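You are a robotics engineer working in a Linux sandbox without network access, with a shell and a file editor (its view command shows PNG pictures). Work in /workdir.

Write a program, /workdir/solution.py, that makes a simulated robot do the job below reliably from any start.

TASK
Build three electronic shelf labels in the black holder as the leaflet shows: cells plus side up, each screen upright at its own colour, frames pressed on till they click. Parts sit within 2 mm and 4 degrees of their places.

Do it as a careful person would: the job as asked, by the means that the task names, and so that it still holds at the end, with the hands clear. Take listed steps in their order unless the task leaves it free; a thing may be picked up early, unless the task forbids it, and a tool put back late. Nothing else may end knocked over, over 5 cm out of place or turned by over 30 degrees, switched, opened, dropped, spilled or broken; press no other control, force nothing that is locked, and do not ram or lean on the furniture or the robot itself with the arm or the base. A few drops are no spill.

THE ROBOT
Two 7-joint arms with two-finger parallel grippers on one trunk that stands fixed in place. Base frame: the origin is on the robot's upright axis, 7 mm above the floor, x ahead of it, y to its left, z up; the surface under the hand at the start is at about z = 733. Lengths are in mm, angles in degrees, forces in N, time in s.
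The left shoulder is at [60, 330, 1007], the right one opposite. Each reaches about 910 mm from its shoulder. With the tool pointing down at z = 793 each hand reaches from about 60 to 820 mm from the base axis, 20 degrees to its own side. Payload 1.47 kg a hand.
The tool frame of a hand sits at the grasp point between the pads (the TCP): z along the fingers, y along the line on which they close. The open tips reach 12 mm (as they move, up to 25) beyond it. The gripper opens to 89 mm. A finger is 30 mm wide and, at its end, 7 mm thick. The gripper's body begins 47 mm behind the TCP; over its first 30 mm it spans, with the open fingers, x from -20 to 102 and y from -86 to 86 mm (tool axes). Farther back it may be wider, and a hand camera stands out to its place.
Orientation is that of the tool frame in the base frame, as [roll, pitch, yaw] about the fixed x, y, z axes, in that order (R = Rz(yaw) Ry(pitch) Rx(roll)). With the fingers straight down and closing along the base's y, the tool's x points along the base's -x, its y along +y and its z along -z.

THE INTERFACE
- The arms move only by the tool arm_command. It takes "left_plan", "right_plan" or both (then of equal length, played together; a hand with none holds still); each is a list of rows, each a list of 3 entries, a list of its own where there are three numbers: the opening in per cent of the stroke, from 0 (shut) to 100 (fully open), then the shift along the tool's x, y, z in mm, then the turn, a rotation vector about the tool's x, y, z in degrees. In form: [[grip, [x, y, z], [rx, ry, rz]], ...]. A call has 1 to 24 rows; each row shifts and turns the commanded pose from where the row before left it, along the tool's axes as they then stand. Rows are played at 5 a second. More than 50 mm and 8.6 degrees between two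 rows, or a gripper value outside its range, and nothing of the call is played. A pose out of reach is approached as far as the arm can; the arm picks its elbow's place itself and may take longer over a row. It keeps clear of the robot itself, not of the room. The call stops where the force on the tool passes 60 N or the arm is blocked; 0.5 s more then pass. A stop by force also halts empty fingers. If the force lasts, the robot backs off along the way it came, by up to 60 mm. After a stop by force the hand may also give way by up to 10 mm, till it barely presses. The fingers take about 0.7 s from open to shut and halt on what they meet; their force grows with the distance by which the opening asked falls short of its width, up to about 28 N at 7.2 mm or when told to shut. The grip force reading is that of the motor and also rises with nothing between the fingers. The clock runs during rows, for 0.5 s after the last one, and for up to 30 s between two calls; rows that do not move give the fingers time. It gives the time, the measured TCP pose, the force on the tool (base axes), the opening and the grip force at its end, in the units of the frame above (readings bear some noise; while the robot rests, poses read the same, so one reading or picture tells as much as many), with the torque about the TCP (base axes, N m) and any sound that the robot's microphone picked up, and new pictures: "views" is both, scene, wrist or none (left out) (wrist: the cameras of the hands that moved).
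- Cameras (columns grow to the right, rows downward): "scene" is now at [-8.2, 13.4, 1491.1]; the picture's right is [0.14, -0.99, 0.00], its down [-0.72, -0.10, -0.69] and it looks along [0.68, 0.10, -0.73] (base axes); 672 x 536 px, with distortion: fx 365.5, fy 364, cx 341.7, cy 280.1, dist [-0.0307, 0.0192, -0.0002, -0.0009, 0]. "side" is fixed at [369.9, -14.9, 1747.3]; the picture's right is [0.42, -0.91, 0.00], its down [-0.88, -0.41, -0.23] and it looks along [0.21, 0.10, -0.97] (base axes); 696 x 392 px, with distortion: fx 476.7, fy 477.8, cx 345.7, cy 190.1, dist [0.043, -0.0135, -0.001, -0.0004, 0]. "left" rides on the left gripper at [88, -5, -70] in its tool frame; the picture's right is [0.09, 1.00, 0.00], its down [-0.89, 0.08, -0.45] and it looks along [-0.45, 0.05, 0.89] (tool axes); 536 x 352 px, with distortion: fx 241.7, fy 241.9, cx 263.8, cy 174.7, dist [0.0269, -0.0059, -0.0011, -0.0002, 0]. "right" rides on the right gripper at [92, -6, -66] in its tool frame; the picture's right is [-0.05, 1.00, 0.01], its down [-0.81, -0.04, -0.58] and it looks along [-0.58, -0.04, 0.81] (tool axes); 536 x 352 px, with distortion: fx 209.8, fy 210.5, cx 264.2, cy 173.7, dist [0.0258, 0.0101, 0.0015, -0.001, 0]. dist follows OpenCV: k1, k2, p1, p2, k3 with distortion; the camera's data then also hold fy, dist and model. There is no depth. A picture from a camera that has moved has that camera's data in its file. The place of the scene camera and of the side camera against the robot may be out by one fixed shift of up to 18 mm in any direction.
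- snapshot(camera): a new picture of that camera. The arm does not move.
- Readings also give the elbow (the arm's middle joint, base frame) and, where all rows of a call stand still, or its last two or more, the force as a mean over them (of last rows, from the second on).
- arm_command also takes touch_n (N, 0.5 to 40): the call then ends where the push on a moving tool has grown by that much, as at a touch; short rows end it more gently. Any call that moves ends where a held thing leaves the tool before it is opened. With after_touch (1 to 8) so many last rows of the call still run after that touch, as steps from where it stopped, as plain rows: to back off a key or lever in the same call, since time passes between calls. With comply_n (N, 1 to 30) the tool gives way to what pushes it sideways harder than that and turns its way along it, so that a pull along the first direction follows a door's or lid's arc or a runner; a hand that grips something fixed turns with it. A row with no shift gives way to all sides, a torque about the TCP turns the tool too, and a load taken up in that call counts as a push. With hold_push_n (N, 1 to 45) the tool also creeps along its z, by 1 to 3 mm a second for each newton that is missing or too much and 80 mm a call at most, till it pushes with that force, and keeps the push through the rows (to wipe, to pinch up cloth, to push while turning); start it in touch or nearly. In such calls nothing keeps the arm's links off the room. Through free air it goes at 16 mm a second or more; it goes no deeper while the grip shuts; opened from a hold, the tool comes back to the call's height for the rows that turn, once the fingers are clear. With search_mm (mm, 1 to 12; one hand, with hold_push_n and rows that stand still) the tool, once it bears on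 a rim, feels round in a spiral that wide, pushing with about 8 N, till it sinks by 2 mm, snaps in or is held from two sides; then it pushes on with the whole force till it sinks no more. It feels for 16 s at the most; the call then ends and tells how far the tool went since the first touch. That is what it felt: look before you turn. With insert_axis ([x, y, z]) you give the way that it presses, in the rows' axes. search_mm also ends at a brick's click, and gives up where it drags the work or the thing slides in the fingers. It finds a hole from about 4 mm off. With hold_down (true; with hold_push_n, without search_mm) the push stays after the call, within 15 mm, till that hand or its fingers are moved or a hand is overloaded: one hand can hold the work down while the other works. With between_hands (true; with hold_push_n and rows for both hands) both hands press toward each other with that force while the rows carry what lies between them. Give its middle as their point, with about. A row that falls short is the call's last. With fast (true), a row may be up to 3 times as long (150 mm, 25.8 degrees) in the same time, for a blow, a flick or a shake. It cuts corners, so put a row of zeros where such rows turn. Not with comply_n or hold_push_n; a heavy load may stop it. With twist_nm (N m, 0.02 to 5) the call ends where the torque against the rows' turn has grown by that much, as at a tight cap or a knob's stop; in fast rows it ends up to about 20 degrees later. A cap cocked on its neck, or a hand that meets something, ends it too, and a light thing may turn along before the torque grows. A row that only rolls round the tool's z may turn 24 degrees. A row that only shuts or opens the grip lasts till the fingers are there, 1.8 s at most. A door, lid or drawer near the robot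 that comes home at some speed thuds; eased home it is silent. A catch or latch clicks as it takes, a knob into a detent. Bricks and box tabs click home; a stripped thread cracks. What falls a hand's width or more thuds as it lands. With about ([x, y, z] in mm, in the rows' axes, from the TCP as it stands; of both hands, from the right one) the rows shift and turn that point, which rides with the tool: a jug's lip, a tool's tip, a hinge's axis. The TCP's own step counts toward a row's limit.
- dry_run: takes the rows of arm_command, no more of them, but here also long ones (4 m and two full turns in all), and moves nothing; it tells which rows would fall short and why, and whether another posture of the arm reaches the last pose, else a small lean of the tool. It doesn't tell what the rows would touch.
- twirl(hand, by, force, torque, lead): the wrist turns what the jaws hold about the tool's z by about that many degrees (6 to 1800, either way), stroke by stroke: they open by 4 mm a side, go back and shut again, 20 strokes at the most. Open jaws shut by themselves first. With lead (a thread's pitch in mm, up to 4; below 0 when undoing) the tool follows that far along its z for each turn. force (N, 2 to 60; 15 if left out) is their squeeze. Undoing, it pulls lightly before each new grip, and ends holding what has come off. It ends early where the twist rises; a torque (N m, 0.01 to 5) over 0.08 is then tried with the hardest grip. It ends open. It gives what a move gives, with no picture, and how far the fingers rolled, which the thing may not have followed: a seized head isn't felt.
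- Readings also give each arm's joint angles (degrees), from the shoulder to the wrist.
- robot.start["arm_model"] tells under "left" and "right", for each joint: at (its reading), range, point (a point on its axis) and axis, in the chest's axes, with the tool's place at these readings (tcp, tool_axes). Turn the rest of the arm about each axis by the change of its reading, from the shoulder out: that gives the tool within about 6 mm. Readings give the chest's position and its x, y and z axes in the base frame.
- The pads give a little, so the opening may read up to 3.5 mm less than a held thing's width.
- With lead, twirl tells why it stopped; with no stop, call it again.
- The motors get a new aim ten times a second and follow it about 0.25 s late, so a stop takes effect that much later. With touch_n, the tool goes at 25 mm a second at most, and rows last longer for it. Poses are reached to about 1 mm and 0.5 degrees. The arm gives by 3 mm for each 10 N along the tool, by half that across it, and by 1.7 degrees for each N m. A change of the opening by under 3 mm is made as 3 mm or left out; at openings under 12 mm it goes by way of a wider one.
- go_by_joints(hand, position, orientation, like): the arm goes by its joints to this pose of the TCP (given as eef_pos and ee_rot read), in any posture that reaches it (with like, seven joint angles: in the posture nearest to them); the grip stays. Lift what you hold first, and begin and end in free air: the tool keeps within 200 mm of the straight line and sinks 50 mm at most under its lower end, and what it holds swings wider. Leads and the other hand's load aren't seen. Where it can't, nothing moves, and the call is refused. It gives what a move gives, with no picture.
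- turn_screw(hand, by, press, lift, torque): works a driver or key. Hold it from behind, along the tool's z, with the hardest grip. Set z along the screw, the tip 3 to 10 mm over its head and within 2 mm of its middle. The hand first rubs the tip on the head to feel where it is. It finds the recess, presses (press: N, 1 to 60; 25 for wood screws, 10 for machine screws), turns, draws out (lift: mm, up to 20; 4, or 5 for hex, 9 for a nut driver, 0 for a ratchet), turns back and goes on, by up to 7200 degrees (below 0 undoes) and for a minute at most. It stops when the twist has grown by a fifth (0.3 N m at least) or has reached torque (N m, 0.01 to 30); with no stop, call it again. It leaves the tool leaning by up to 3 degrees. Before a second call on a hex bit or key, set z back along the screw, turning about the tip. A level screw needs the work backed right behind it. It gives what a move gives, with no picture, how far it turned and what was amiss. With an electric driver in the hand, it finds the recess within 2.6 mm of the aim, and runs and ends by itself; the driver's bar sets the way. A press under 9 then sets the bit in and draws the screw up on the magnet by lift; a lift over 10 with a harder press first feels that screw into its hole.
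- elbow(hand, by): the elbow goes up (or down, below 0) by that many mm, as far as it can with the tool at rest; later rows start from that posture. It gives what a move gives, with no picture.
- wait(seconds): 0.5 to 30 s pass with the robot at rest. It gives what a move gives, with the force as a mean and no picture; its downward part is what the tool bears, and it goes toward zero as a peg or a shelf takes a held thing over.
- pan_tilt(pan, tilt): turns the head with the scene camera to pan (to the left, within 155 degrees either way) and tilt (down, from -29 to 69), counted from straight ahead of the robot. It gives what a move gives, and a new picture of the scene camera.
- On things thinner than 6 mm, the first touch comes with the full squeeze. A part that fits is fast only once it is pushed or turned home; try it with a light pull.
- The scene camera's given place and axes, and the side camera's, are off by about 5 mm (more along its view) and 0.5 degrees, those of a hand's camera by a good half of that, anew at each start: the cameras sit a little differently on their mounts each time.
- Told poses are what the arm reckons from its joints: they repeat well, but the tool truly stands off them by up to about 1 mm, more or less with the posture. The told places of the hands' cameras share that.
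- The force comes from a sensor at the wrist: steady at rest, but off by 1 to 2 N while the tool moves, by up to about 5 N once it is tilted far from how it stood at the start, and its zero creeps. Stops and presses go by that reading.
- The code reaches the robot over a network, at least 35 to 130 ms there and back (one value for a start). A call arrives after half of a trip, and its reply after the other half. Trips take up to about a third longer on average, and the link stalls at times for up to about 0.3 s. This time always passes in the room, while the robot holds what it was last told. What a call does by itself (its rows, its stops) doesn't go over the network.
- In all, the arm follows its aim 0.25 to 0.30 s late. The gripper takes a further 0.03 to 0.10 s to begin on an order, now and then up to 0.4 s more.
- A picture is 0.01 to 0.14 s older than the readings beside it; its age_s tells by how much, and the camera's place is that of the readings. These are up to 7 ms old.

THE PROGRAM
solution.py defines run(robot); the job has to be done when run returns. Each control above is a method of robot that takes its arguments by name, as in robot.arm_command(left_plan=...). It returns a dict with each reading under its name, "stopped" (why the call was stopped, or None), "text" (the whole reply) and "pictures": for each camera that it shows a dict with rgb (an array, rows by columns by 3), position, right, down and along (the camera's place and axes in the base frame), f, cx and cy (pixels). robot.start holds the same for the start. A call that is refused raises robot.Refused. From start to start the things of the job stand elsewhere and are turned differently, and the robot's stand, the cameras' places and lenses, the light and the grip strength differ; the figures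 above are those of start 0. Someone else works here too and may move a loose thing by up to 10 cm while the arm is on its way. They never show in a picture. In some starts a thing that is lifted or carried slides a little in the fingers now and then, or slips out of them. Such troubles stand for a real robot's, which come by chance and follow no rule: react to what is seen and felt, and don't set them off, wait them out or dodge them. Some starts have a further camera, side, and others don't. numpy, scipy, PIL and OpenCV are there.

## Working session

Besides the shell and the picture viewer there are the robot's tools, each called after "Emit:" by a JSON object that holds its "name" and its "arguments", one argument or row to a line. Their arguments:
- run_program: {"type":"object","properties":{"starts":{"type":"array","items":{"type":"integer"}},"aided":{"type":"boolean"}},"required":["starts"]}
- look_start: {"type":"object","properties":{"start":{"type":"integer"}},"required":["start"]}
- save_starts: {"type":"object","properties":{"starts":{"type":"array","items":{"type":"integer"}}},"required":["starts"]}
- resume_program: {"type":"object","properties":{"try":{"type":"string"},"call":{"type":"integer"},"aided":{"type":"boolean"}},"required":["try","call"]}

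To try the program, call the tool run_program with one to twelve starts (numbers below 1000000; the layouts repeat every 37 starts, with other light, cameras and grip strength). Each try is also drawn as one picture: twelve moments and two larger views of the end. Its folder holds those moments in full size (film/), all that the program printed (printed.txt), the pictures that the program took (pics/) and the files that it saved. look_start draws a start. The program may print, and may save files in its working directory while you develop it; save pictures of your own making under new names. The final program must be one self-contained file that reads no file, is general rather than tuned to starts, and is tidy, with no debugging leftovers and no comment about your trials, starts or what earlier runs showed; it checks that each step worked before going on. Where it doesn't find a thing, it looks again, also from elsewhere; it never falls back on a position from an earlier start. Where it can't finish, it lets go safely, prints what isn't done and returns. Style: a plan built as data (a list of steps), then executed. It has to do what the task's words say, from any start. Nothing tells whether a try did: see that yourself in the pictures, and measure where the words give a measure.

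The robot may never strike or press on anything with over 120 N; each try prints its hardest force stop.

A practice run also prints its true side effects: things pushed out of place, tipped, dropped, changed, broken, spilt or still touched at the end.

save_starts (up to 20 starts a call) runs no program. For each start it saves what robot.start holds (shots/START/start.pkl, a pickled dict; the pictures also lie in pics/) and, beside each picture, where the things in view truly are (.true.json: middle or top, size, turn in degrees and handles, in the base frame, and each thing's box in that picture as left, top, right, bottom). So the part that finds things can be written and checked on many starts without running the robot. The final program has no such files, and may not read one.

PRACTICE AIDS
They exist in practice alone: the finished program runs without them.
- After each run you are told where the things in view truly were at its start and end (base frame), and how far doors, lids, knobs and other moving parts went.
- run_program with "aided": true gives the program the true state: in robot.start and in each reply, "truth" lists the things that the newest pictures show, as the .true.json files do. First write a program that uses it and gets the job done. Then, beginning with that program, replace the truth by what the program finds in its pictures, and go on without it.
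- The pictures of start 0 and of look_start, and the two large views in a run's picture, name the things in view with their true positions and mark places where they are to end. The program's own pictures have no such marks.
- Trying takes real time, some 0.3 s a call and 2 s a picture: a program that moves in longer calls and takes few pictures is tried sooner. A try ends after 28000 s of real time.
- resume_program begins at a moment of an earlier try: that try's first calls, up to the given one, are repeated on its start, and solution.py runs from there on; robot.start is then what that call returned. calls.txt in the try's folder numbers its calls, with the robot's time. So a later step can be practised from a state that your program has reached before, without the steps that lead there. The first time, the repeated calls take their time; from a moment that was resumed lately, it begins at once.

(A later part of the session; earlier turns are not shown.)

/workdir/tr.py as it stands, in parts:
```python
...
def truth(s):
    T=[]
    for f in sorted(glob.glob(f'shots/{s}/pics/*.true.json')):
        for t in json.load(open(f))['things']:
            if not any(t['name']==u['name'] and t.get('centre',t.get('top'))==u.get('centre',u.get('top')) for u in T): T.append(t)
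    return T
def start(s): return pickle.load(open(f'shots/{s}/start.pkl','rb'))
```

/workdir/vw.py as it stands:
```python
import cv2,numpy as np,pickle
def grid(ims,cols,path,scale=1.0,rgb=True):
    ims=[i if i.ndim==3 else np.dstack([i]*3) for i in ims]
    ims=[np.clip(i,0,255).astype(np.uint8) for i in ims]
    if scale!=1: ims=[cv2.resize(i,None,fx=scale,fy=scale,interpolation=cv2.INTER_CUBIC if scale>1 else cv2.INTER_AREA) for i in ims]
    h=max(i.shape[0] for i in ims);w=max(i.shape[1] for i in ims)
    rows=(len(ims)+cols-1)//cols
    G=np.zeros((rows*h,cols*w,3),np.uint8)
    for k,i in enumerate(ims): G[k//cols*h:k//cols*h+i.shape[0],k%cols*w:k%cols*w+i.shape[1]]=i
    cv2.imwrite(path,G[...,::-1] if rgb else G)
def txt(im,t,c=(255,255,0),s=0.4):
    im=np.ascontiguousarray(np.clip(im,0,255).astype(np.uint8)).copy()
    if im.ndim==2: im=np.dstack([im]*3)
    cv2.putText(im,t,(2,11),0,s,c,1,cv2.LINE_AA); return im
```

```bash
cd /workdir && ls && cat src/a_base.py src/b_models.py
```

```text
cal.pkl
cal0.npy
geo.py
holders.pkl
mk.sh
pics
runs
shots
sol.py
solution.py
src
start0
t1.py
t2.py
t3.py
t4.py
t5.py
t6.py
t7.py
t8.py
t9.py
tr.py
v
vw.py
"""Build three electronic shelf labels in the black holder.

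The hands work leaning forward: that lengthens their reach, makes the hand
cameras look down, and lets the low corners of the fingers (the "nip") hold
flat parts by their upper edge. Parts are found and measured by fitting edge
models to the pictures. Lengths are in mm, angles in degrees, forces in N.
"""
from collections import namedtuple

import cv2
import numpy as np
from scipy.ndimage import gaussian_filter1d
from scipy.optimize import least_squares
from scipy.spatial.transform import Rotation

UP = np.array([0.0, 0.0, 1.0])


class Setback(Exception):
    """Something did not go as planned; the step looks again and retries."""


# ---------------------------------------------------------------- geometry

def turn(vector):
    return Rotation.from_rotvec(vector, degrees=True).as_matrix()


def turn_vector(matrix):
    return Rotation.from_matrix(matrix).as_rotvec(degrees=True)


def spin(angle):
    return turn(UP * angle)


def toward(heading):
    return spin(heading)[:, 0]


def heading_of(vector):
    return float(np.degrees(np.arctan2(vector[1], vector[0])))


def wrap(angle, period=360.0):
    return (angle + period / 2) % period - period / 2


def apart(a, b):
    """Distance of two points as seen from above."""
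    return float(np.hypot(a[0] - b[0], a[1] - b[1]))


class Pose:
    """A position with three axes."""

    def __init__(self, at, axes=np.eye(3)):
        self.at, self.axes = np.array(at, float), np.array(axes, float)

    def __call__(self, points):
        return np.asarray(points, float) @ self.axes.T + self.at

    def __matmul__(self, other):
        return Pose(self(other.at), self.axes @ other.axes)

    def inverse(self):
        return Pose(-self.at @ self.axes, self.axes.T)

    def shifted(self, by):
        return Pose(self.at + by, self.axes)

    def levelled(self):
        return Pose(self.at, spin(self.yaw))

    @property
    def yaw(self):
        return heading_of(self.axes[:, 0])

    @property
    def tilt(self):
        return float(np.degrees(np.arccos(np.clip(self.axes[2, 2], -1, 1))))


# ---------------------------------------------------------------- the hand's shape

STROKE = 88.7
FINGER_HALF_WIDTH = 15.5


def tip_length(opening):
    """How far the finger tips stand beyond the TCP; they swing on 55 mm links."""
    return np.sqrt(55.0 ** 2 - (35.5 - (STROKE - opening) / 2) ** 2) - 29.7


def leaning(heading, lean):
    """Tool axes with the camera toward heading and the tips leaning that way."""
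    return spin(heading) @ np.diag([1.0, -1.0, -1.0]) @ turn([0, lean, 0])


def tool_pose(reading, side):
    axes = Rotation.from_euler('xyz', reading[side + '_ee_rot'], degrees=True).as_matrix()
    return Pose(reading[side + '_eef_pos'], axes)


# ---------------------------------------------------------------- the parts' shapes
# Proportions only: all are multiplied by the scale measured on the holder.
# A part's origin is the middle of its top face (for the shell: of its deck).

LIGHT, YELLOW, RED, ANY, RED_LINE = range(5)
COLOURS = ('white', 'yellow', 'red')
BAY_PITCH = 96.0
POCKET_OFFSET = 14.1
STRIP_OFFSET = -36.0


def edge(start, end, z, cue, weight=1.0):
    """Rows of point, outward normal, cue and weight; the inside lies to the left."""
    start, end = np.array(start, float), np.array(end, float)
    length = np.linalg.norm(end - start)
    along = (end - start) / length
    count = max(1, round(length / 4))
    return [[*(start + along * length * (i + 0.5) / count), z, along[1], -along[0], 0, cue, weight]
            for i in range(count)]


def rectangle(x, y, width, depth, z, cue, weight=1.0, hole=False):
    corners = [(x + sx * width / 2, y + sy * depth / 2) for sx, sy in ((-1, -1), (1, -1), (1, 1), (-1, 1))]
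    if hole:
        corners.reverse()
    return [row for i in range(4) for row in edge(corners[i - 1], corners[i], z, cue, weight)]


def circle(x, radius, z, cue, weight=1.0):
    return [[x + radius * np.cos(a), radius * np.sin(a), z, np.cos(a), np.sin(a), 0, cue, weight]
            for a in np.arange(20) * np.pi / 10]


Shape = namedtuple('Shape', 'name length width height period edges')

HOLDER = Shape('holder', 296.0, 79.0, 8.0, 360, np.array(
    [row for bay in (-1, 0, 1) for row in rectangle(bay * BAY_PITCH, STRIP_OFFSET, 81, 15, 0, LIGHT)]
    + edge((-146, 32), (146, 32), 0, LIGHT, 0.3)))
SHELL = Shape('shell', 74.0, 42.0, 8.0, 180, np.array(
    rectangle(0, 0, 74, 42, 0, ANY, 0.3)
    + [row for x in (-POCKET_OFFSET, POCKET_OFFSET)
       for row in rectangle(x, 0, 5, 16, -5, YELLOW) + circle(x, 13, -0.5, ANY, 0.1)]))
CELL = Shape('cell', 24.5, 24.5, 5.0, 0, np.array(
    circle(0, 9.0, 0, RED_LINE) + circle(0, 12.2, -0.5, ANY, 0.1)))
SCREEN = Shape('screen', 60.0, 30.0, 5.0, 360, np.array(
    rectangle(0, -4.3, 55, 16.5, 0, LIGHT) + rectangle(0, 0, 60, 30, 0, LIGHT, 0.3, hole=True)))
FRAME = Shape('frame', 74.0, 42.0, 8.3, 180, np.array(
    rectangle(0, 0, 74, 42, 0, LIGHT) + rectangle(0, 0, 55, 25, 0, LIGHT, hole=True)))
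```

```bash
cd /workdir && cat src/c_vision.py && cat t9.py && cat mk.sh
```

```text
# ---------------------------------------------------------------- seeing

class View:
    """One picture with its camera. mount corrects the camera's told place and turn."""

    def __init__(self, picture, mount=np.zeros(6), tool=None, opening=STROKE):
        self.rgb = np.asarray(picture['rgb'], np.float32)
        u, _, vt = np.linalg.svd(np.array([picture[k] for k in ('right', 'down', 'along')], float).T)
        self.told = Pose(picture['position'], u @ vt)
        self.focal = np.array([picture['f'], picture.get('fy', picture['f'])])
        self.centre = np.array([picture['cx'], picture['cy']])
        self.dist = np.array(picture.get('dist', np.zeros(5)), float)
        self.tool = tool
        self.correct(mount)
        self.clear = np.zeros(self.rgb.shape[:2], np.float32)
        self.clear[2:-2, 2:-2] = 1
        if tool is not None:
            self._hide_fingers(opening)

    def correct(self, mount):
        self.camera = self.told @ Pose(mount[:3], turn(mount[3:]))

    def _hide_fingers(self, opening):
        tip = tip_length(opening)
        for side in (-1, 1):
            self.hide(self.tool([(x, side * (opening / 2 + y), z) for x in (-17, 17)
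                                 for y, z in ((-0.5, tip), (9, tip), (-0.5, -35), (22, -35))]))

    def hide(self, points):
        """Disregard what lies behind the body that these points span."""
        cv2.fillConvexPoly(self.clear, cv2.convexHull(np.round(self.project(points)).astype(np.int32)), 0)

    def project(self, points):
        local = (points - self.camera.at) @ self.camera.axes
        depth = np.maximum(local[..., 2], 1.0)
        x, y = local[..., 0] / depth, local[..., 1] / depth
        k1, k2, p1, p2, k3 = self.dist
        r2 = np.minimum(x * x + y * y, 3.0)
        gain = 1 + r2 * (k1 + r2 * (k2 + r2 * k3))
        cross = 2 * np.clip(x * y, -3, 3)
        bent = np.stack([x * gain + p1 * cross + p2 * (r2 + 2 * np.minimum(x * x, 3)),
                         y * gain + p2 * cross + p1 * (r2 + 2 * np.minimum(y * y, 3))], -1)
        return bent * self.focal + self.centre

    def sample(self, points):
        """Colours at a 2D array of points, and whether each is in plain view."""
        where = self.project(points).astype(np.float32)
        colours = cv2.remap(self.rgb, where, None, cv2.INTER_CUBIC, borderMode=cv2.BORDER_REPLICATE)
        return np.maximum(colours, 0), cv2.remap(self.clear, where, None, cv2.INTER_LINEAR) > 0.99

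    def pixel_size(self, point):
        return max(float((point - self.camera.at) @ self.camera.axes[:, 2]), 50.0) / self.focal[0]


def cues(colours):
    """Lightness, yellowness and redness."""
    r, g, b = np.moveaxis(colours + 8, -1, 0)
    return r, 2 * (r - b) / (r + b), 2 * (r - g) / (r + g)


def trace_edges(view, shape, pose, scale, reach):
    """Search across each model edge; give the pixels found, their trust and visibility."""
    points = pose(shape.edges[:, :3] * scale)
    normals = shape.edges[:, 3:6] @ pose.axes.T
    tangents = np.cross(pose.axes[:, 2], normals)
    pixel = view.pixel_size(pose.at)
    step, margin = pixel / 4, 10
    half = int(max(reach, 1.5 * pixel) / step) + 1
    offsets = np.arange(-half - margin, half + margin + 1) * step
    lines = points[:, None] + offsets[:, None] * normals[:, None]
    samples = [view.sample(lines + aside * tangents[:, None]) for aside in (-1.1, -0.55, 0, 0.55, 1.1)]
    visible = samples[2][1][:, half + margin - 7:half + margin + 8].all(1)
    light, yellow, red = cues(np.mean([colours for colours, _ in samples], 0))
    light = light / light.mean(1, keepdims=True)
    falls = [-8 * gaussian_filter1d(c, 3.0, order=1) for c in (light, yellow, red)]
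    answers = np.array(falls + [np.hypot(falls[0], falls[1]), -50 * gaussian_filter1d(red, 4.0, order=2)])
    rows = np.arange(len(points))
    answer = answers[shape.edges[:, 6].astype(int), rows][:, margin:-margin]
    best = answer.argmax(1)
    inner = np.clip(best, 1, 2 * half - 1)
    before, peak, after = (answer[rows, inner + k] for k in (-1, 0, 1))
    shift = (inner - half + np.clip((after - before) / np.maximum(4 * peak - 2 * (before + after), 1e-9), -1, 1)) * step
    strength = np.maximum(peak, 0) * (best == inner) * visible
    return view.project(points + shift[:, None] * normals), strength ** 2 / (strength ** 2 + 0.05 ** 2), visible


Fit = namedtuple('Fit', 'pose quality scale mount')
LEVEL = (5, 5, 5, 0.01, 0.01, 5)
FREE = (5, 5, 5, 8, 8, 5)


def fit(views, shape, guess, scale, freedom=LEVEL, reach=3.0, scale_freedom=0.0, mount_freedom=(0,) * 6):
    """Refine a pose on the edges in all views. freedom: how far it may be off along and about x, y, z."""
    spread = np.array([*freedom, scale_freedom, *mount_freedom], float)
    loose = np.flatnonzero(spread)
    weights = np.tile(shape.edges[:, 7], len(views))
    glare = np.tile(shape.edges[:, 6] < ANY, len(views)) * 0.3

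    def unpack(values):
        change = np.zeros(13)
        change[loose] = values * spread[loose]
        if any(mount_freedom):
            for view in views:
                view.correct(change[7:])
        return Pose(guess.at + change[:3], turn(change[3:6]) @ guess.axes), scale + change[6], change[7:]

    def pixels(values, along=0.0):
        pose, size, _ = unpack(values)
        points = pose(shape.edges[:, :3] * size + along * np.cross(UP, shape.edges[:, 3:6]))
        return np.concatenate([view.project(points) for view in views])

    values, swell = np.zeros(len(loose)), 0.0
    for search, tolerance in ((reach, 1.5), (reach * 0.7, 0.8), (1.3, 0.4), (1.0, 0.25)):
        pose, size, _ = unpack(values)
        found, trust, visible = map(np.concatenate, zip(*(trace_edges(v, shape, pose, size, search) for v in views)))
        here = pixels(values)
        tangent = pixels(values, 0.5) - here
        across = tangent[:, ::-1] * (-1, 1) / np.maximum(np.linalg.norm(tangent, axis=1, keepdims=True), 1e-9)
        slopes = np.array([((pixels(values + 1e-3 * unit) - here) * across).sum(1) / 1e-3
                           for unit in np.eye(len(loose))] + [glare]).T
        wanted = ((found - here) * across).sum(1) + slopes[:, :-1] @ values
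        solved = np.append(values, swell)
        for _ in range(6):
            miss = wanted - slopes @ solved
            weighted = slopes.T * (weights * trust / (1 + (miss / tolerance) ** 2) ** 2 / 0.3 ** 2)
            solved = np.linalg.solve(weighted @ slopes + np.eye(len(solved)), weighted @ wanted)
        values, swell = solved[:-1], solved[-1]
    agreed = weights * trust / (1 + ((wanted - slopes @ solved) / 0.7) ** 4)
    quality = agreed.sum() / max((weights * visible).sum(), 0.6 * weights.sum())
    pose, size, mount = unpack(values)
    fit.debug = (wanted - slopes @ solved, trust, swell * 0.3)
    return Fit(pose, float(quality), size, mount)

from sol import *
import pickle
from vw import *
np.set_printoptions(precision=2,suppress=True,linewidth=200)
def mkview(l,mount=np.zeros(6)):
    h=l['cam']
    if h in('scene','side'): return View(l['pic'])
    return View(l['pic'],mount,tool_pose(l['read'],h),l['read'][h+'_opening'])
def groups(shape,views,pose):
    miss,trust,sw=fit.debug;n=len(shape.edges);o={}
    for k,v in enumerate(views):
        for e,m,t in zip(shape.edges,miss[k*n:],trust[k*n:]):
            if t<.5: continue
            circ=shape is CELL or e[2]==-.5
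            key=(int(e[6]),'c') if circ else (int(e[6]),'xy'[int(abs(e[4])>.5)],round(float(e[0] if abs(e[3])>.5 else e[1]),1),int(round(e[3]+e[4])))
            o.setdefault(key,[]).append(m*v.pixel_size(pose.at)*(1 if circ else key[3]))
    return o
if __name__=='__main__':
  G={};CAL={}
  for s in (1,4,5,8,10,20,30):
    L=pickle.load(open(f'runs/008_start{s}/log.pkl','rb'));I=pickle.load(open(f'runs/008_start{s}/info.pkl','rb'));p,yaw,sc=I['holder']
    for h in ('left','right'):
        vs=[mkview(l) for l in L if l['cam']==h and l['tag']=='holder']
        best=max((fit(vs[:1],HOLDER,Pose(p+[dx,dy,8],spin(yaw)),sc,(8,8,2,.01,.01,3),6) for dx in(-6,0,6) for dy in(-6,0,6)),key=lambda f:f.quality)
        f=fit(vs,HOLDER,best.pose,sc,(8,8,8,.01,.01,3),6,.05,(3,3,3,.3,.3,.3));CAL[s,h]=f
        for k,v in groups(HOLDER,vs,f.pose).items(): G.setdefault(('holder',)+k,[]).extend(v)
        print(s,h,'q%.2f'%f.quality,f.pose.at-[0,0,p[2]],'%.2f sc %.4f (%.3f)'%(f.pose.yaw,f.scale,sc),f.mount,'sw%.2f'%fit.debug[2],'mad%.2f'%np.median(abs(fit.debug[0][fit.debug[1]>.5])))
        o=''
        for tag,shape in (('shell',SHELL),('frame',FRAME),('coin',CELL),('price',SCREEN)):
            M=[l for l in L if l['cam']==h and l['tag']==tag];t=M[0]['thing'];vs=[mkview(l,f.mount) for l in M]
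            g=Pose(t['centre'][:2]+[t['foot_top_z'][0]+shape.height*f.scale+f.pose.at[2]-p[2]-8*f.scale],spin(t['yaw']))
            r=fit(vs,shape,g,f.scale,FREE,3,.05)
            for k,v in groups(shape,vs,r.pose).items(): G.setdefault((tag,)+k,[]).extend(v)
            G.setdefault((tag,'scale'),[]).append(r.scale/f.scale*100);G.setdefault((tag,'z'),[]).append((r.pose.at[2]-f.pose.at[2])/f.scale)
            o+='   %s q%.2f %s t%.1f sw%.2f'%(tag,r.quality,r.pose.at-g.at,r.pose.tilt,fit.debug[2])
        print(o)
  for k in sorted(G,key=str): print(k,'%.2f/%.2f'%(np.median(G[k]),np.median(abs(G[k]-np.median(G[k])))),end='; ')
  pickle.dump(CAL,open('cal.pkl','wb'))
cat src/[a-k]_*.py > sol.py
```

```bash
cd /workdir && cat src/xlib.py src/x4.py src/hold.py; cat tr.py vw.py geo.py
```

```text
import numpy as np, cv2, pickle, time, os
from scipy.spatial.transform import Rotation as Rot

def rot(v): return Rot.from_rotvec(np.radians(v)).as_matrix()
def down(yaw, pitch=0.0, roll=0.0):
    "tool x points along yaw; pitch about the closing axis"
    c, s = np.cos(np.radians(yaw)), np.sin(np.radians(yaw))
    return np.array([[c, s, 0], [s, -c, 0], [0, 0, -1.0]]) @ rot([0, pitch, 0]) @ rot([roll, 0, 0])

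class X:
    def __init__(s, robot):
        s.r = robot; s.last = robot.start; s.grip = {h: min(100, robot.start[h+'_opening']/0.887) for h in ('left','right')}; s.log = []
    def pose(s, h):
        return np.array(s.last[h+'_eef_pos'], float), Rot.from_euler('xyz', s.last[h+'_ee_rot'], degrees=True).as_matrix()
    def cmd(s, h, rows, **kw):
        for i in range(0, len(rows), 24):
            s.last = s.r.arm_command(**{h+'_plan': rows[i:i+24]}, **kw)
            if s.last['stopped']: print('STOP', s.last['stopped']); break
        return s.last
    def rows(s, h, p, R=None, spin=0.0, step=40, astep=8):
        p0, R0 = s.pose(h); p = np.array(p, float)
        if R is None: R = R0
        rv = Rot.from_matrix((rot([0,0,spin]) @ R0).T @ R).as_rotvec(degrees=True)
        n = int(max(np.linalg.norm(p-p0)/step, (abs(spin)+np.linalg.norm(rv))/astep, 0)) + 1
        rows = []; pp, Rp = p0, R0
        for i in range(1, n+1):
            t = i/n; pn = p0+(p-p0)*t; Rn = rot([0,0,spin*t]) @ R0 @ rot(rv*t)
            rows.append([s.grip[h], (Rp.T@(pn-pp)).tolist(), Rot.from_matrix(Rp.T@Rn).as_rotvec(degrees=True).tolist()])
            pp, Rp = pn, Rn
        return rows
    def go(s, h, p, R=None, spin=0.0, step=40, **kw):
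        return s.cmd(h, s.rows(h, p, R, spin, step), **kw)
    def jaw(s, h, mm):
        s.grip[h] = float(np.clip(mm/0.887, 0, 100))
        return s.cmd(h, [[s.grip[h], [0,0,0], [0,0,0]]])
    def show(s, h, tag=''):
        L = s.last
        print(tag, L['time_s'], L[h+'_eef_pos'], L[h+'_ee_rot'], 'F', L[h+'_wrist_force'], 'M', L[h+'_moment'], 'o', L[h+'_opening'], L[h+'_finger_force'], 'q', L[h+'_joint angles'])
    def snap(s, cam, tag=''):
        r = s.r.snapshot(camera=cam)
        s.log.append(dict(tag=tag, cam=cam, pic=r['pictures'][cam], read={k: v for k, v in s.last.items() if k != 'pictures'}, truth=r.get('truth')))
        return r
    def save(s):
        pickle.dump(s.log, open('log.pkl', 'wb'))
SH={'left':np.array([60,330,1007.]),'right':np.array([60,-330,1007.])}
def ext(w): return 12.3+np.sqrt(55**2-(35.465-(88.7-w)/2)**2)-42.04
def stretch(h,p,R):
    P=p-247*R[:,2]-SH[h];a=P@R[:,2];return np.hypot(np.linalg.norm(P-a*R[:,2])-76,a)
class Y(X):
    def __init__(s,r):
        X.__init__(s,r); s.hd={'left':-180.,'right':180.}
    def to(s,h,p,hd,lean=30,off=(0,0,0),**kw):
        R=down(hd,lean);p=np.array(p,float)-R@off
        while stretch(h,p,R)>636:
            d=SH[h]-p;d[2]=0;p=p+2*d/np.linalg.norm(d)
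        r=s.go(h,p,R,spin=hd-s.hd[h],**kw);s.hd[h]=hd
        e=np.linalg.norm(s.pose(h)[0]-p)
        if (e>4 and not kw) or s.last[h+'_elbow'][2]<1050: print('OFF',h,round(e),hd,p.round(),s.last[h+'_elbow'],s.last[h+'_joint angles'])
        return r
CAM=(90,0,-66)
def run(robot):
    x=Y(robot);T=robot.start['truth'];U=[]
    for t in T:
        if not any(t['centre']==u['centre'] for u in U): U.append(t)
    T=U;c=np.mean([t['centre'] for t in T if 'coin' in t['name']],0)
    key=[k for k,v in HOLD.items() if abs(v[3]-sum(t['centre'][0] for t in T if 'price' in t['name']))<4 and abs(v[4]-sum(t['centre'][1] for t in T if 'price' in t['name']))<4]
    p,yaw,sc=HOLD[key[0]][:3];p=np.array(p);z0=[t for t in T if 'shell' in t['name']][0]['foot_top_z'][0];p[2]=z0;Rh=rot([0,0,yaw]);v=yaw+90
    pickle.dump(dict(T=T,holder=(p,yaw,sc),start=robot.start),open('info.pkl','wb'))
    try:
        for h in SH:
            q=x.pose(h)[0];x.to(h,[q[0],q[1]+(60 if h=='left' else -60),1020],x.hd[h],0)
            x.to(h,[400,SH[h][1]*1.45,1020],0)
        x.snap('scene','scene')
        for h,sg in (('left',-1),('right',1)):
            x.to(h,[650,-sg*130,1130],0,off=CAM);x.snap(h,'find')
            for uu,vv in ((sg*190,10),(sg*190,-190),(0,-160)):
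                x.to(h,p+Rh@[uu,vv,335],v,off=CAM);x.snap(h,'survey')
            for uu,vv,zz,dh,ln in ((sg*20,-60,230,0,30),(sg*90,-60,185,45,30),(sg*50,-70,185,-45,30),(sg*60,-60,200,0,45)):
                x.to(h,p+Rh@[uu,vv,zz],v+dh,ln,off=CAM);x.snap(h,'holder')
            for name in ('shell','frame','coin','price'):
                ts=sorted([t for t in T if name in t['name']],key=lambda t:np.linalg.norm(t['centre']-SH[h]))
                for t in ts[:1]:
                    q=np.array(t['centre']);q[2]=t['foot_top_z'][1];rad=np.degrees(np.arctan2(*(q-SH[h])[1::-1]))
                    hd=v-20*(h=='right') if name=='coin' else rad+(t['yaw']+90-rad+90)%180-90
                    e=rot([0,0,hd])
                    if name=='coin': x.jaw(h,40)
                    x.to(h,q+e@[25,0,190],hd,off=CAM);x.snap(h,name);x.log[-1]['thing']=t
                    x.to(h,q+e@[-5,0,150],hd,off=CAM);x.snap(h,name);x.log[-1]['thing']=t
                    x.to(h,q+e@[48,0,140],hd,off=CAM);x.snap(h,name);x.log[-1]['thing']=t
                    x.to(h,q+e@[25,0,190],hd,off=CAM)
                    if name=='coin': x.to(h,q+e@[25,0,190]+Rh@[-sg*60,0,0],hd,off=CAM);x.jaw(h,88.7)
            x.to(h,[500,SH[h][1]*.5,1020],0)
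            x.to(h,[400,SH[h][1]*1.45,1020],0)
    finally:
        x.save()
HOLD= {0: ([693.1, 21.5, 741.0], -88, 0.9459459459459459, 1763.0, 115.0), 1: ([653.5, -0.5, 738.0], -94, 1.0675675675675675, 1510.0, 38.0), 2: ([747.9, 108.8, 749.0], -86, 1.0135135135135136, 1932.0, 299.0), 3: ([740.5, -77.3, 758.0], -98, 0.9459459459459459, 1938.0, -126.0), 4: ([771.4, 88.6, 752.0], -74, 1.0405405405405406, 1983.0, 185.0), 5: ([712.8, -1.0, 742.0], -88, 1.0, 1808.0, 60.0), 6: ([734.1, -161.8, 750.0], -104, 1.0135135135135136, 1926.0, -430.0), 7: ([715.2, 74.7, 756.0], -80, 0.9324324324324325, 1686.0, 291.0), 8: ([660.6, -169.3, 745.0], -98, 0.9594594594594594, 1711.0, -378.0), 9: ([634.7, -295.4, 758.0], -120, 0.972972972972973, 1684.0, -567.0), 10: ([726.1, -258.2, 758.0], -102, 0.9324324324324325, 1867.0, -634.0), 11: ([682.0, -71.7, 756.0], -100, 1.0810810810810811, 1650.0, -43.0), 12: ([706.6, -137.7, 756.0], -104, 0.9459459459459459, 1887.0, -330.0), 13: ([759.5, 95.5, 738.0], -86, 0.972972972972973, 2039.0, 306.0), 14: ([557.8, -454.8, 748.0], -122, 1.0810810810810811, 1397.0, -1201.0), 15: ([687.4, -15.3, 753.0], -92, 0.9459459459459459, 1680.0, -169.0), 16: ([635.6, -137.4, 753.0], -100, 1.027027027027027, 1459.0, -418.0), 17: ([695.2, -46.2, 758.0], -96, 1.0135135135135136, 1736.0, -158.0), 18: ([674.8, 3.0, 753.0], -90, 0.9594594594594594, 1684.0, 141.0), 19: ([757.7, -13.9, 757.0], -98, 1.027027027027027, 1809.0, 142.0), 20: ([651.8, -172.0, 745.0], -98, 0.9594594594594594, 1671.0, -350.0), 21: ([758.5, -1.8, 740.0], -86, 1.0810810810810811, 1938.0, -44.0), 22: ([657.1, 14.5, 743.0], -104, 1.0675675675675675, 1568.0, 351.0), 23: ([630.5, -84.2, 755.0], -96, 1.0, 1624.0, -374.0), 24: ([687.8, 54.0, 750.0], -92, 1.0135135135135136, 1720.0, 143.0), 25: ([709.0, -19.2,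 740.0], -84, 1.027027027027027, 1787.0, -95.0), 26: ([630.8, -109.3, 757.0], -98, 0.9864864864864865, 1613.0, -195.0), 27: ([659.8, -68.6, 741.0], -104, 1.0135135135135136, 1624.0, 35.0), 28: ([680.3, -35.7, 746.0], -88, 1.0810810810810811, 1659.0, -217.0), 29: ([635.8, -29.8, 739.0], -102, 0.9864864864864865, 1640.0, 69.0), 30: ([714.0, -101.1, 738.0], -92, 1.0, 1853.0, -305.0), 31: ([737.3, 81.6, 748.0], -80, 0.9864864864864865, 1904.0, 157.0), 32: ([746.9, 54.0, 750.0], -84, 1.0, 1935.0, 57.0), 33: ([609.4, -442.9, 747.0], -120, 1.027027027027027, 1561.0, -993.0), 34: ([682.7, -87.0, 757.0], -90, 1.054054054054054, 1588.0, -149.0), 35: ([712.0, -96.6, 749.0], -98, 1.0, 1772.0, -283.0), 36: ([714.2, 195.4, 743.0], -78, 1.0675675675675675, 1790.0, 655.0)}
import json,glob,pickle,numpy as np
def truth(s):
    T=[]
    for f in sorted(glob.glob(f'shots/{s}/pics/*.true.json')):
        for t in json.load(open(f))['things']:
            if not any(t['name']==u['name'] and t.get('centre',t.get('top'))==u.get('centre',u.get('top')) for u in T): T.append(t)
    return T
def start(s): return pickle.load(open(f'shots/{s}/start.pkl','rb'))
import cv2,numpy as np,pickle
def grid(ims,cols,path,scale=1.0,rgb=True):
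    ims=[i if i.ndim==3 else np.dstack([i]*3) for i in ims]
    ims=[np.clip(i,0,255).astype(np.uint8) for i in ims]
    if scale!=1: ims=[cv2.resize(i,None,fx=scale,fy=scale,interpolation=cv2.INTER_CUBIC if scale>1 else cv2.INTER_AREA) for i in ims]
    h=max(i.shape[0] for i in ims);w=max(i.shape[1] for i in ims)
    rows=(len(ims)+cols-1)//cols
    G=np.zeros((rows*h,cols*w,3),np.uint8)
    for k,i in enumerate(ims): G[k//cols*h:k//cols*h+i.shape[0],k%cols*w:k%cols*w+i.shape[1]]=i
    cv2.imwrite(path,G[...,::-1] if rgb else G)
def txt(im,t,c=(255,255,0),s=0.4):
    im=np.ascontiguousarray(np.clip(im,0,255).astype(np.uint8)).copy()
    if im.ndim==2: im=np.dstack([im]*3)
    cv2.putText(im,t,(2,11),0,s,c,1,cv2.LINE_AA); return im
import numpy as np,cv2,pickle
from scipy.spatial.transform import Rotation as Rot
from scipy.optimize import least_squares
from vw import *
class V:
    def __init__(s,l):
        p=l['pic'];s.rgb=p['rgb'];s.p0=np.array(p['position'],float)
        R=np.array([p['right'],p['down'],p['along']],float).T;u,_,vt=np.linalg.svd(R);s.R0=u@vt
        s.K=np.array([[p['f'],0,p['cx']],[0,p['fy'],p['cy']],[0,0,1]]);s.d=np.array(p['dist'],float);s.set(np.zeros(6));s.l=l
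    def set(s,c): s.p=s.p0+s.R0@c[:3];s.R=s.R0@Rot.from_rotvec(np.radians(c[3:6])).as_matrix()
    def proj(s,P):
        q=(np.asarray(P,float)-s.p)@s.R;z=np.maximum(q[...,2],1);x=q[...,0]/z;y=q[...,1]/z;r=np.minimum(x*x+y*y,3);k=1+s.d[0]*r+s.d[1]*r*r
        xd=x*k+2*s.d[2]*x*y+s.d[3]*(r+2*x*x);yd=y*k+s.d[2]*(r+2*y*y)+2*s.d[3]*x*y
        return np.stack([s.K[0,0]*xd+s.K[0,2],s.K[1,1]*yd+s.K[1,2]],-1)
    def rays(s,uv):
        n=cv2.undistortPoints(np.array(uv,float).reshape(-1,1,2),s.K,s.d)[:,0];d=np.c_[n,np.ones(len(n))]@s.R.T
        return d/np.linalg.norm(d,axis=1)[:,None]
    def pts(s,c,yaw,w,h,res):
        a=np.radians(yaw);ex=np.array([np.cos(a),np.sin(a),0]);ey=np.array([-np.sin(a),np.cos(a),0])
        u=(np.arange(int(w/res))+.5)*res-w/2;v=h/2-(np.arange(int(h/res))+.5)*res
        return np.array(c,float)+u[None,:,None]*ex+v[:,None,None]*ey
    def ortho(s,c,yaw,w,h,res):
        m=s.proj(s.pts(c,yaw,w,h,res)).astype(np.float32)
        return cv2.remap(s.rgb,m[...,0],m[...,1],cv2.INTER_CUBIC)
def ticks(im,res,step=5):
    im=np.ascontiguousarray(np.clip(im,0,255).astype(np.uint8));h,w=im.shape[:2]
    for x in np.arange(-200,201,step):
        for y in np.arange(-200,201,step):
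            u=int(w/2+x/res);v=int(h/2-y/res)
            if 0<=u<w and 0<=v<h: cv2.circle(im,(u,v),2 if (x==0 or y==0) else 1,(0,255,0) if (x%(2*step)==0 and y%(2*step)==0) else (0,140,255),-1)
    return im
```

View /workdir/start0/pics/000_scene.png

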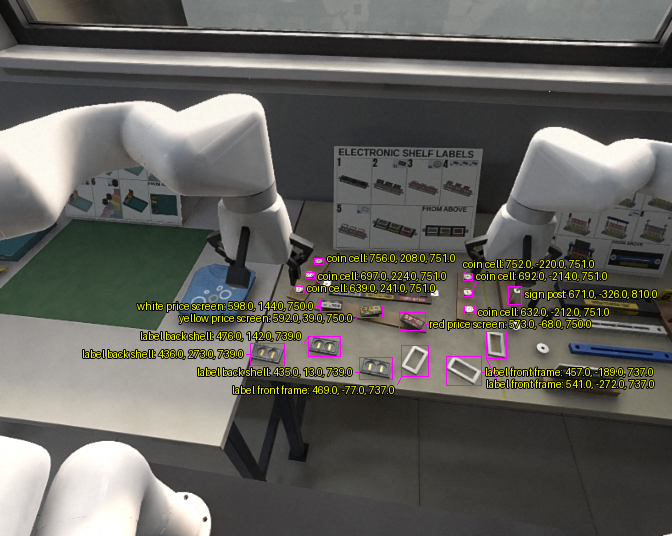

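```bash
cd /workdir && ls v | head -80; ls runs; python3 -c "
from tr import *
for t in truth(0): print(t)
" | cut -c1-330 | head -40; python3 -c "
from tr import *
import json
s=start(0);print(s.keys());print(s['arm_model'])"
```

```text
a.png
b.png
m0.png
m1.png
m2.png
003_start1
004_start0
005_start0
006_start0
007_start0
008_start1
008_start10
008_start14
008_start20
008_start30
008_start4
008_start5
008_start8
{'name': 'label back shell', 'centre': [436.0, 273.0, 739.0], 'size': [70.0, 40.0, 11.0], 'yaw': -94.0, 'tilt': 0, 'foot_top_z': [733.0, 745.0], 'box': [268, 122, 316, 153]}
{'name': 'coin cell', 'centre': [639.0, 241.0, 751.0], 'size': [23.0, 23.0, 5.0], 'yaw': -93.0, 'tilt': 0, 'foot_top_z': [749.0, 753.0], 'box': [254, 233, 266, 243]}
{'name': 'coin cell', 'centre': [632.0, -212.0, 751.0], 'size': [23.0, 23.0, 5.0], 'yaw': 102.0, 'tilt': 0, 'foot_top_z': [749.0, 753.0], 'box': [4, 212, 20, 223]}
{'name': 'white price screen', 'centre': [598.0, 144.0, 750.0], 'size': [57.0, 28.0, 5.0], 'yaw': -89.0, 'tilt': 0, 'foot_top_z': [748.0, 752.0], 'box': [195, 209, 226, 225]}
{'name': 'label back shell', 'centre': [476.0, 142.0, 739.0], 'size': [70.0, 40.0, 11.0], 'yaw': -94.0, 'tilt': 0, 'foot_top_z': [733.0, 745.0], 'box': [188, 138, 233, 168]}
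{'name': 'coin cell', 'centre': [697.0, 224.0, 751.0], 'size': [23.0, 23.0, 5.0], 'yaw': -95.0, 'tilt': 0, 'foot_top_z': [749.0, 753.0], 'box': [244, 255, 255, 264]}
{'name': 'coin cell', 'centre': [692.0, -214.0, 751.0], 'size': [23.0, 23.0, 5.0], 'yaw': 70.0, 'tilt': 0, 'foot_top_z': [749.0, 753.0], 'box': [15, 237, 30, 248]}
{'name': 'yellow price screen', 'centre': [592.0, 39.0, 750.0], 'size': [57.0, 28.0, 5.0], 'yaw': 109.0, 'tilt': 0, 'foot_top_z': [748.0, 752.0], 'box': [135, 200, 171, 219]}
{'name': 'label back shell', 'centre': [435.0, 13.0, 739.0], 'size': [70.0, 40.0, 11.0], 'yaw': -95.0, 'tilt': 0, 'foot_top_z': [733.0, 745.0], 'box': [101, 104, 152, 138]}
{'name': 'coin cell', 'centre': [756.0, 208.0, 751.0], 'size': [23.0, 23.0, 5.0], 'yaw': -113.0, 'tilt': 0, 'foot_top_z': [749.0, 753.0], 'box': [235, 274, 246, 283]}
{'name': 'coin cell', 'centre': [752.0, -220.0, 751.0], 'size': [23.0, 23.0, 5.0], 'yaw': 95.0, 'tilt': 0, 'foot_top_z': [749.0, 753.0], 'box': [23, 260, 37, 270]}
{'name': 'red price screen', 'centre': [573.0, -68.0, 750.0], 'size': [57.0, 28.0, 5.0], 'yaw': 64.0, 'tilt': 0, 'foot_top_z': [748.0, 752.0], 'box': [69, 183, 108, 210]}
{'name': 'label front frame', 'centre': [469.0, -77.0, 737.0], 'size': [70.0, 40.0, 8.0], 'yaw': -25.0, 'tilt': 0, 'foot_top_z': [733.0, 741.0], 'box': [54, 111, 92, 160]}
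{'name': 'label front frame', 'centre': [457.0, -189.0, 737.0], 'size': [70.0, 40.0, 8.0], 'yaw': -119.0, 'tilt': 0, 'foot_top_z': [733.0, 741.0], 'box': [-15, 104, 24, 145]}
{'name': 'label front frame', 'centre': [541.0, -272.0, 737.0], 'size': [70.0, 40.0, 8.0], 'yaw': -4.0, 'tilt': 0, 'foot_top_z': [733.0, 741.0]}
{'name': 'sign post', 'centre': [671.0, -326.0, 810.0], 'size': [13.0, 13.0, 143.0], 'yaw': -92.0, 'tilt': 0, 'foot_top_z': [739.0, 882.0]}
dict_keys(['stopped', 'text', 'time_s', 'left_eef_pos', 'left_ee_rot', 'left_wrist_force', 'left_moment', 'left_opening', 'left_finger_force', 'left_joint angles', 'left_elbow', 'right_eef_pos', 'right_ee_rot', 'right_wrist_force', 'right_moment', 'right_opening', 'right_finger_force', 'right_joint angles', 'right_elbow', 'chest position', 'chest axes', 'head pan, tilt', 'pictures', 'arm_model'])
{'left': {'at': [70.45, -31.39, -40.98, 124.14, -20.2, 81.13, -142.9], 'range': [[-175.0, 175.0], [-116.0, 118.0], [-175.0, 175.0], [-3.0, 181.0], [-175.0, 175.0], [-95.0, 178.0], [-175.0, 175.0]], 'point': [[60.0, 330.0, 0.0], [60.0, 330.0, 0.0], [8.9, 473.8, 250.1], [52.7, 453.4, 270.8], [347.6, 263.8, 290.0], [347.6, 263.8, 290.0], [408.2, 217.8, 193.1]], 'axis': [[0.0, 0.0, -1.0], [0.9423, 0.3347, 0.0], [0.1743, -0.4908, -0.8536], [0.5241, 0.7802, -0.3415], [-0.7878, 0.5964, 0.1535], [0.6036, 0.7973, -0.0003], [-0.0003, 0.0007, 1.0]], 'slides': [False, False, False, False, False, False, False], 'tcp': [408.3, 217.7, 43.3], 'tool_axes': [[-1.0, 0.0005, -0.0003], [0.0005, 1.0, -0.0007], [0.0003, -0.0007, -1.0]]}, 'right': {'at': [119.26, -42.48, -84.09, 107.61, -43.08, 81.13, -134.48], 'range': [[-175.0, 175.0], [-116.0, 118.0], [-175.0, 175.0], [-3.0, 181.0], [-175.0, 175.0], [-95.0, 178.0], [-175.0, 175.0]], 'point': [[60.0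, -330.0, 0.0], [60.0, -330.0, 0.0], [156.7, -502.6, 216.1], [200.3, -473.6, 219.8], [481.2, -262.8, 222.2], [481.2, -262.8, 222.2], [534.5, -209.0, 125.0]], 'axis': [[0.0, 0.0, 1.0], [-0.8724, -0.4887, 0.0], [0.33, -0.5891, 0.7376], [-0.4484, 0.5897, 0.6717], [0.692, 0.7047, -0.1568], [-0.714, 0.7002, -0.0039], [0.0009, -0.0046, -1.0]], 'slides': [False, False, False, False, False, False, False], 'tcp': [534.6, -209.7, -24.8], 'tool_axes': [[-1.0, -0.0007, -0.0009], [-0.0007, 1.0, -0.0046], [0.0009, -0.0046, -1.0]]}}
```

```bash
cd /workdir && cat > t10.py <<'E'
import pickle
from vw import *
L=pickle.load(open('runs/008_start1/log.pkl','rb'))
ims=[txt(l['pic']['rgb'],l['tag']) for l in L if l['cam']=='right']
print([l['tag'] for l in L if l['cam']=='right'])
grid([ims[i] for i in (0,4,5,9,12,15,18,7)],2,'v/a.png',1.4)
E
python3 t10.py
```

```text
['find', 'survey', 'survey', 'survey', 'holder', 'holder', 'holder', 'holder', 'shell', 'shell', 'shell', 'frame', 'frame', 'frame', 'coin', 'coin', 'coin', 'price', 'price', 'price']
```

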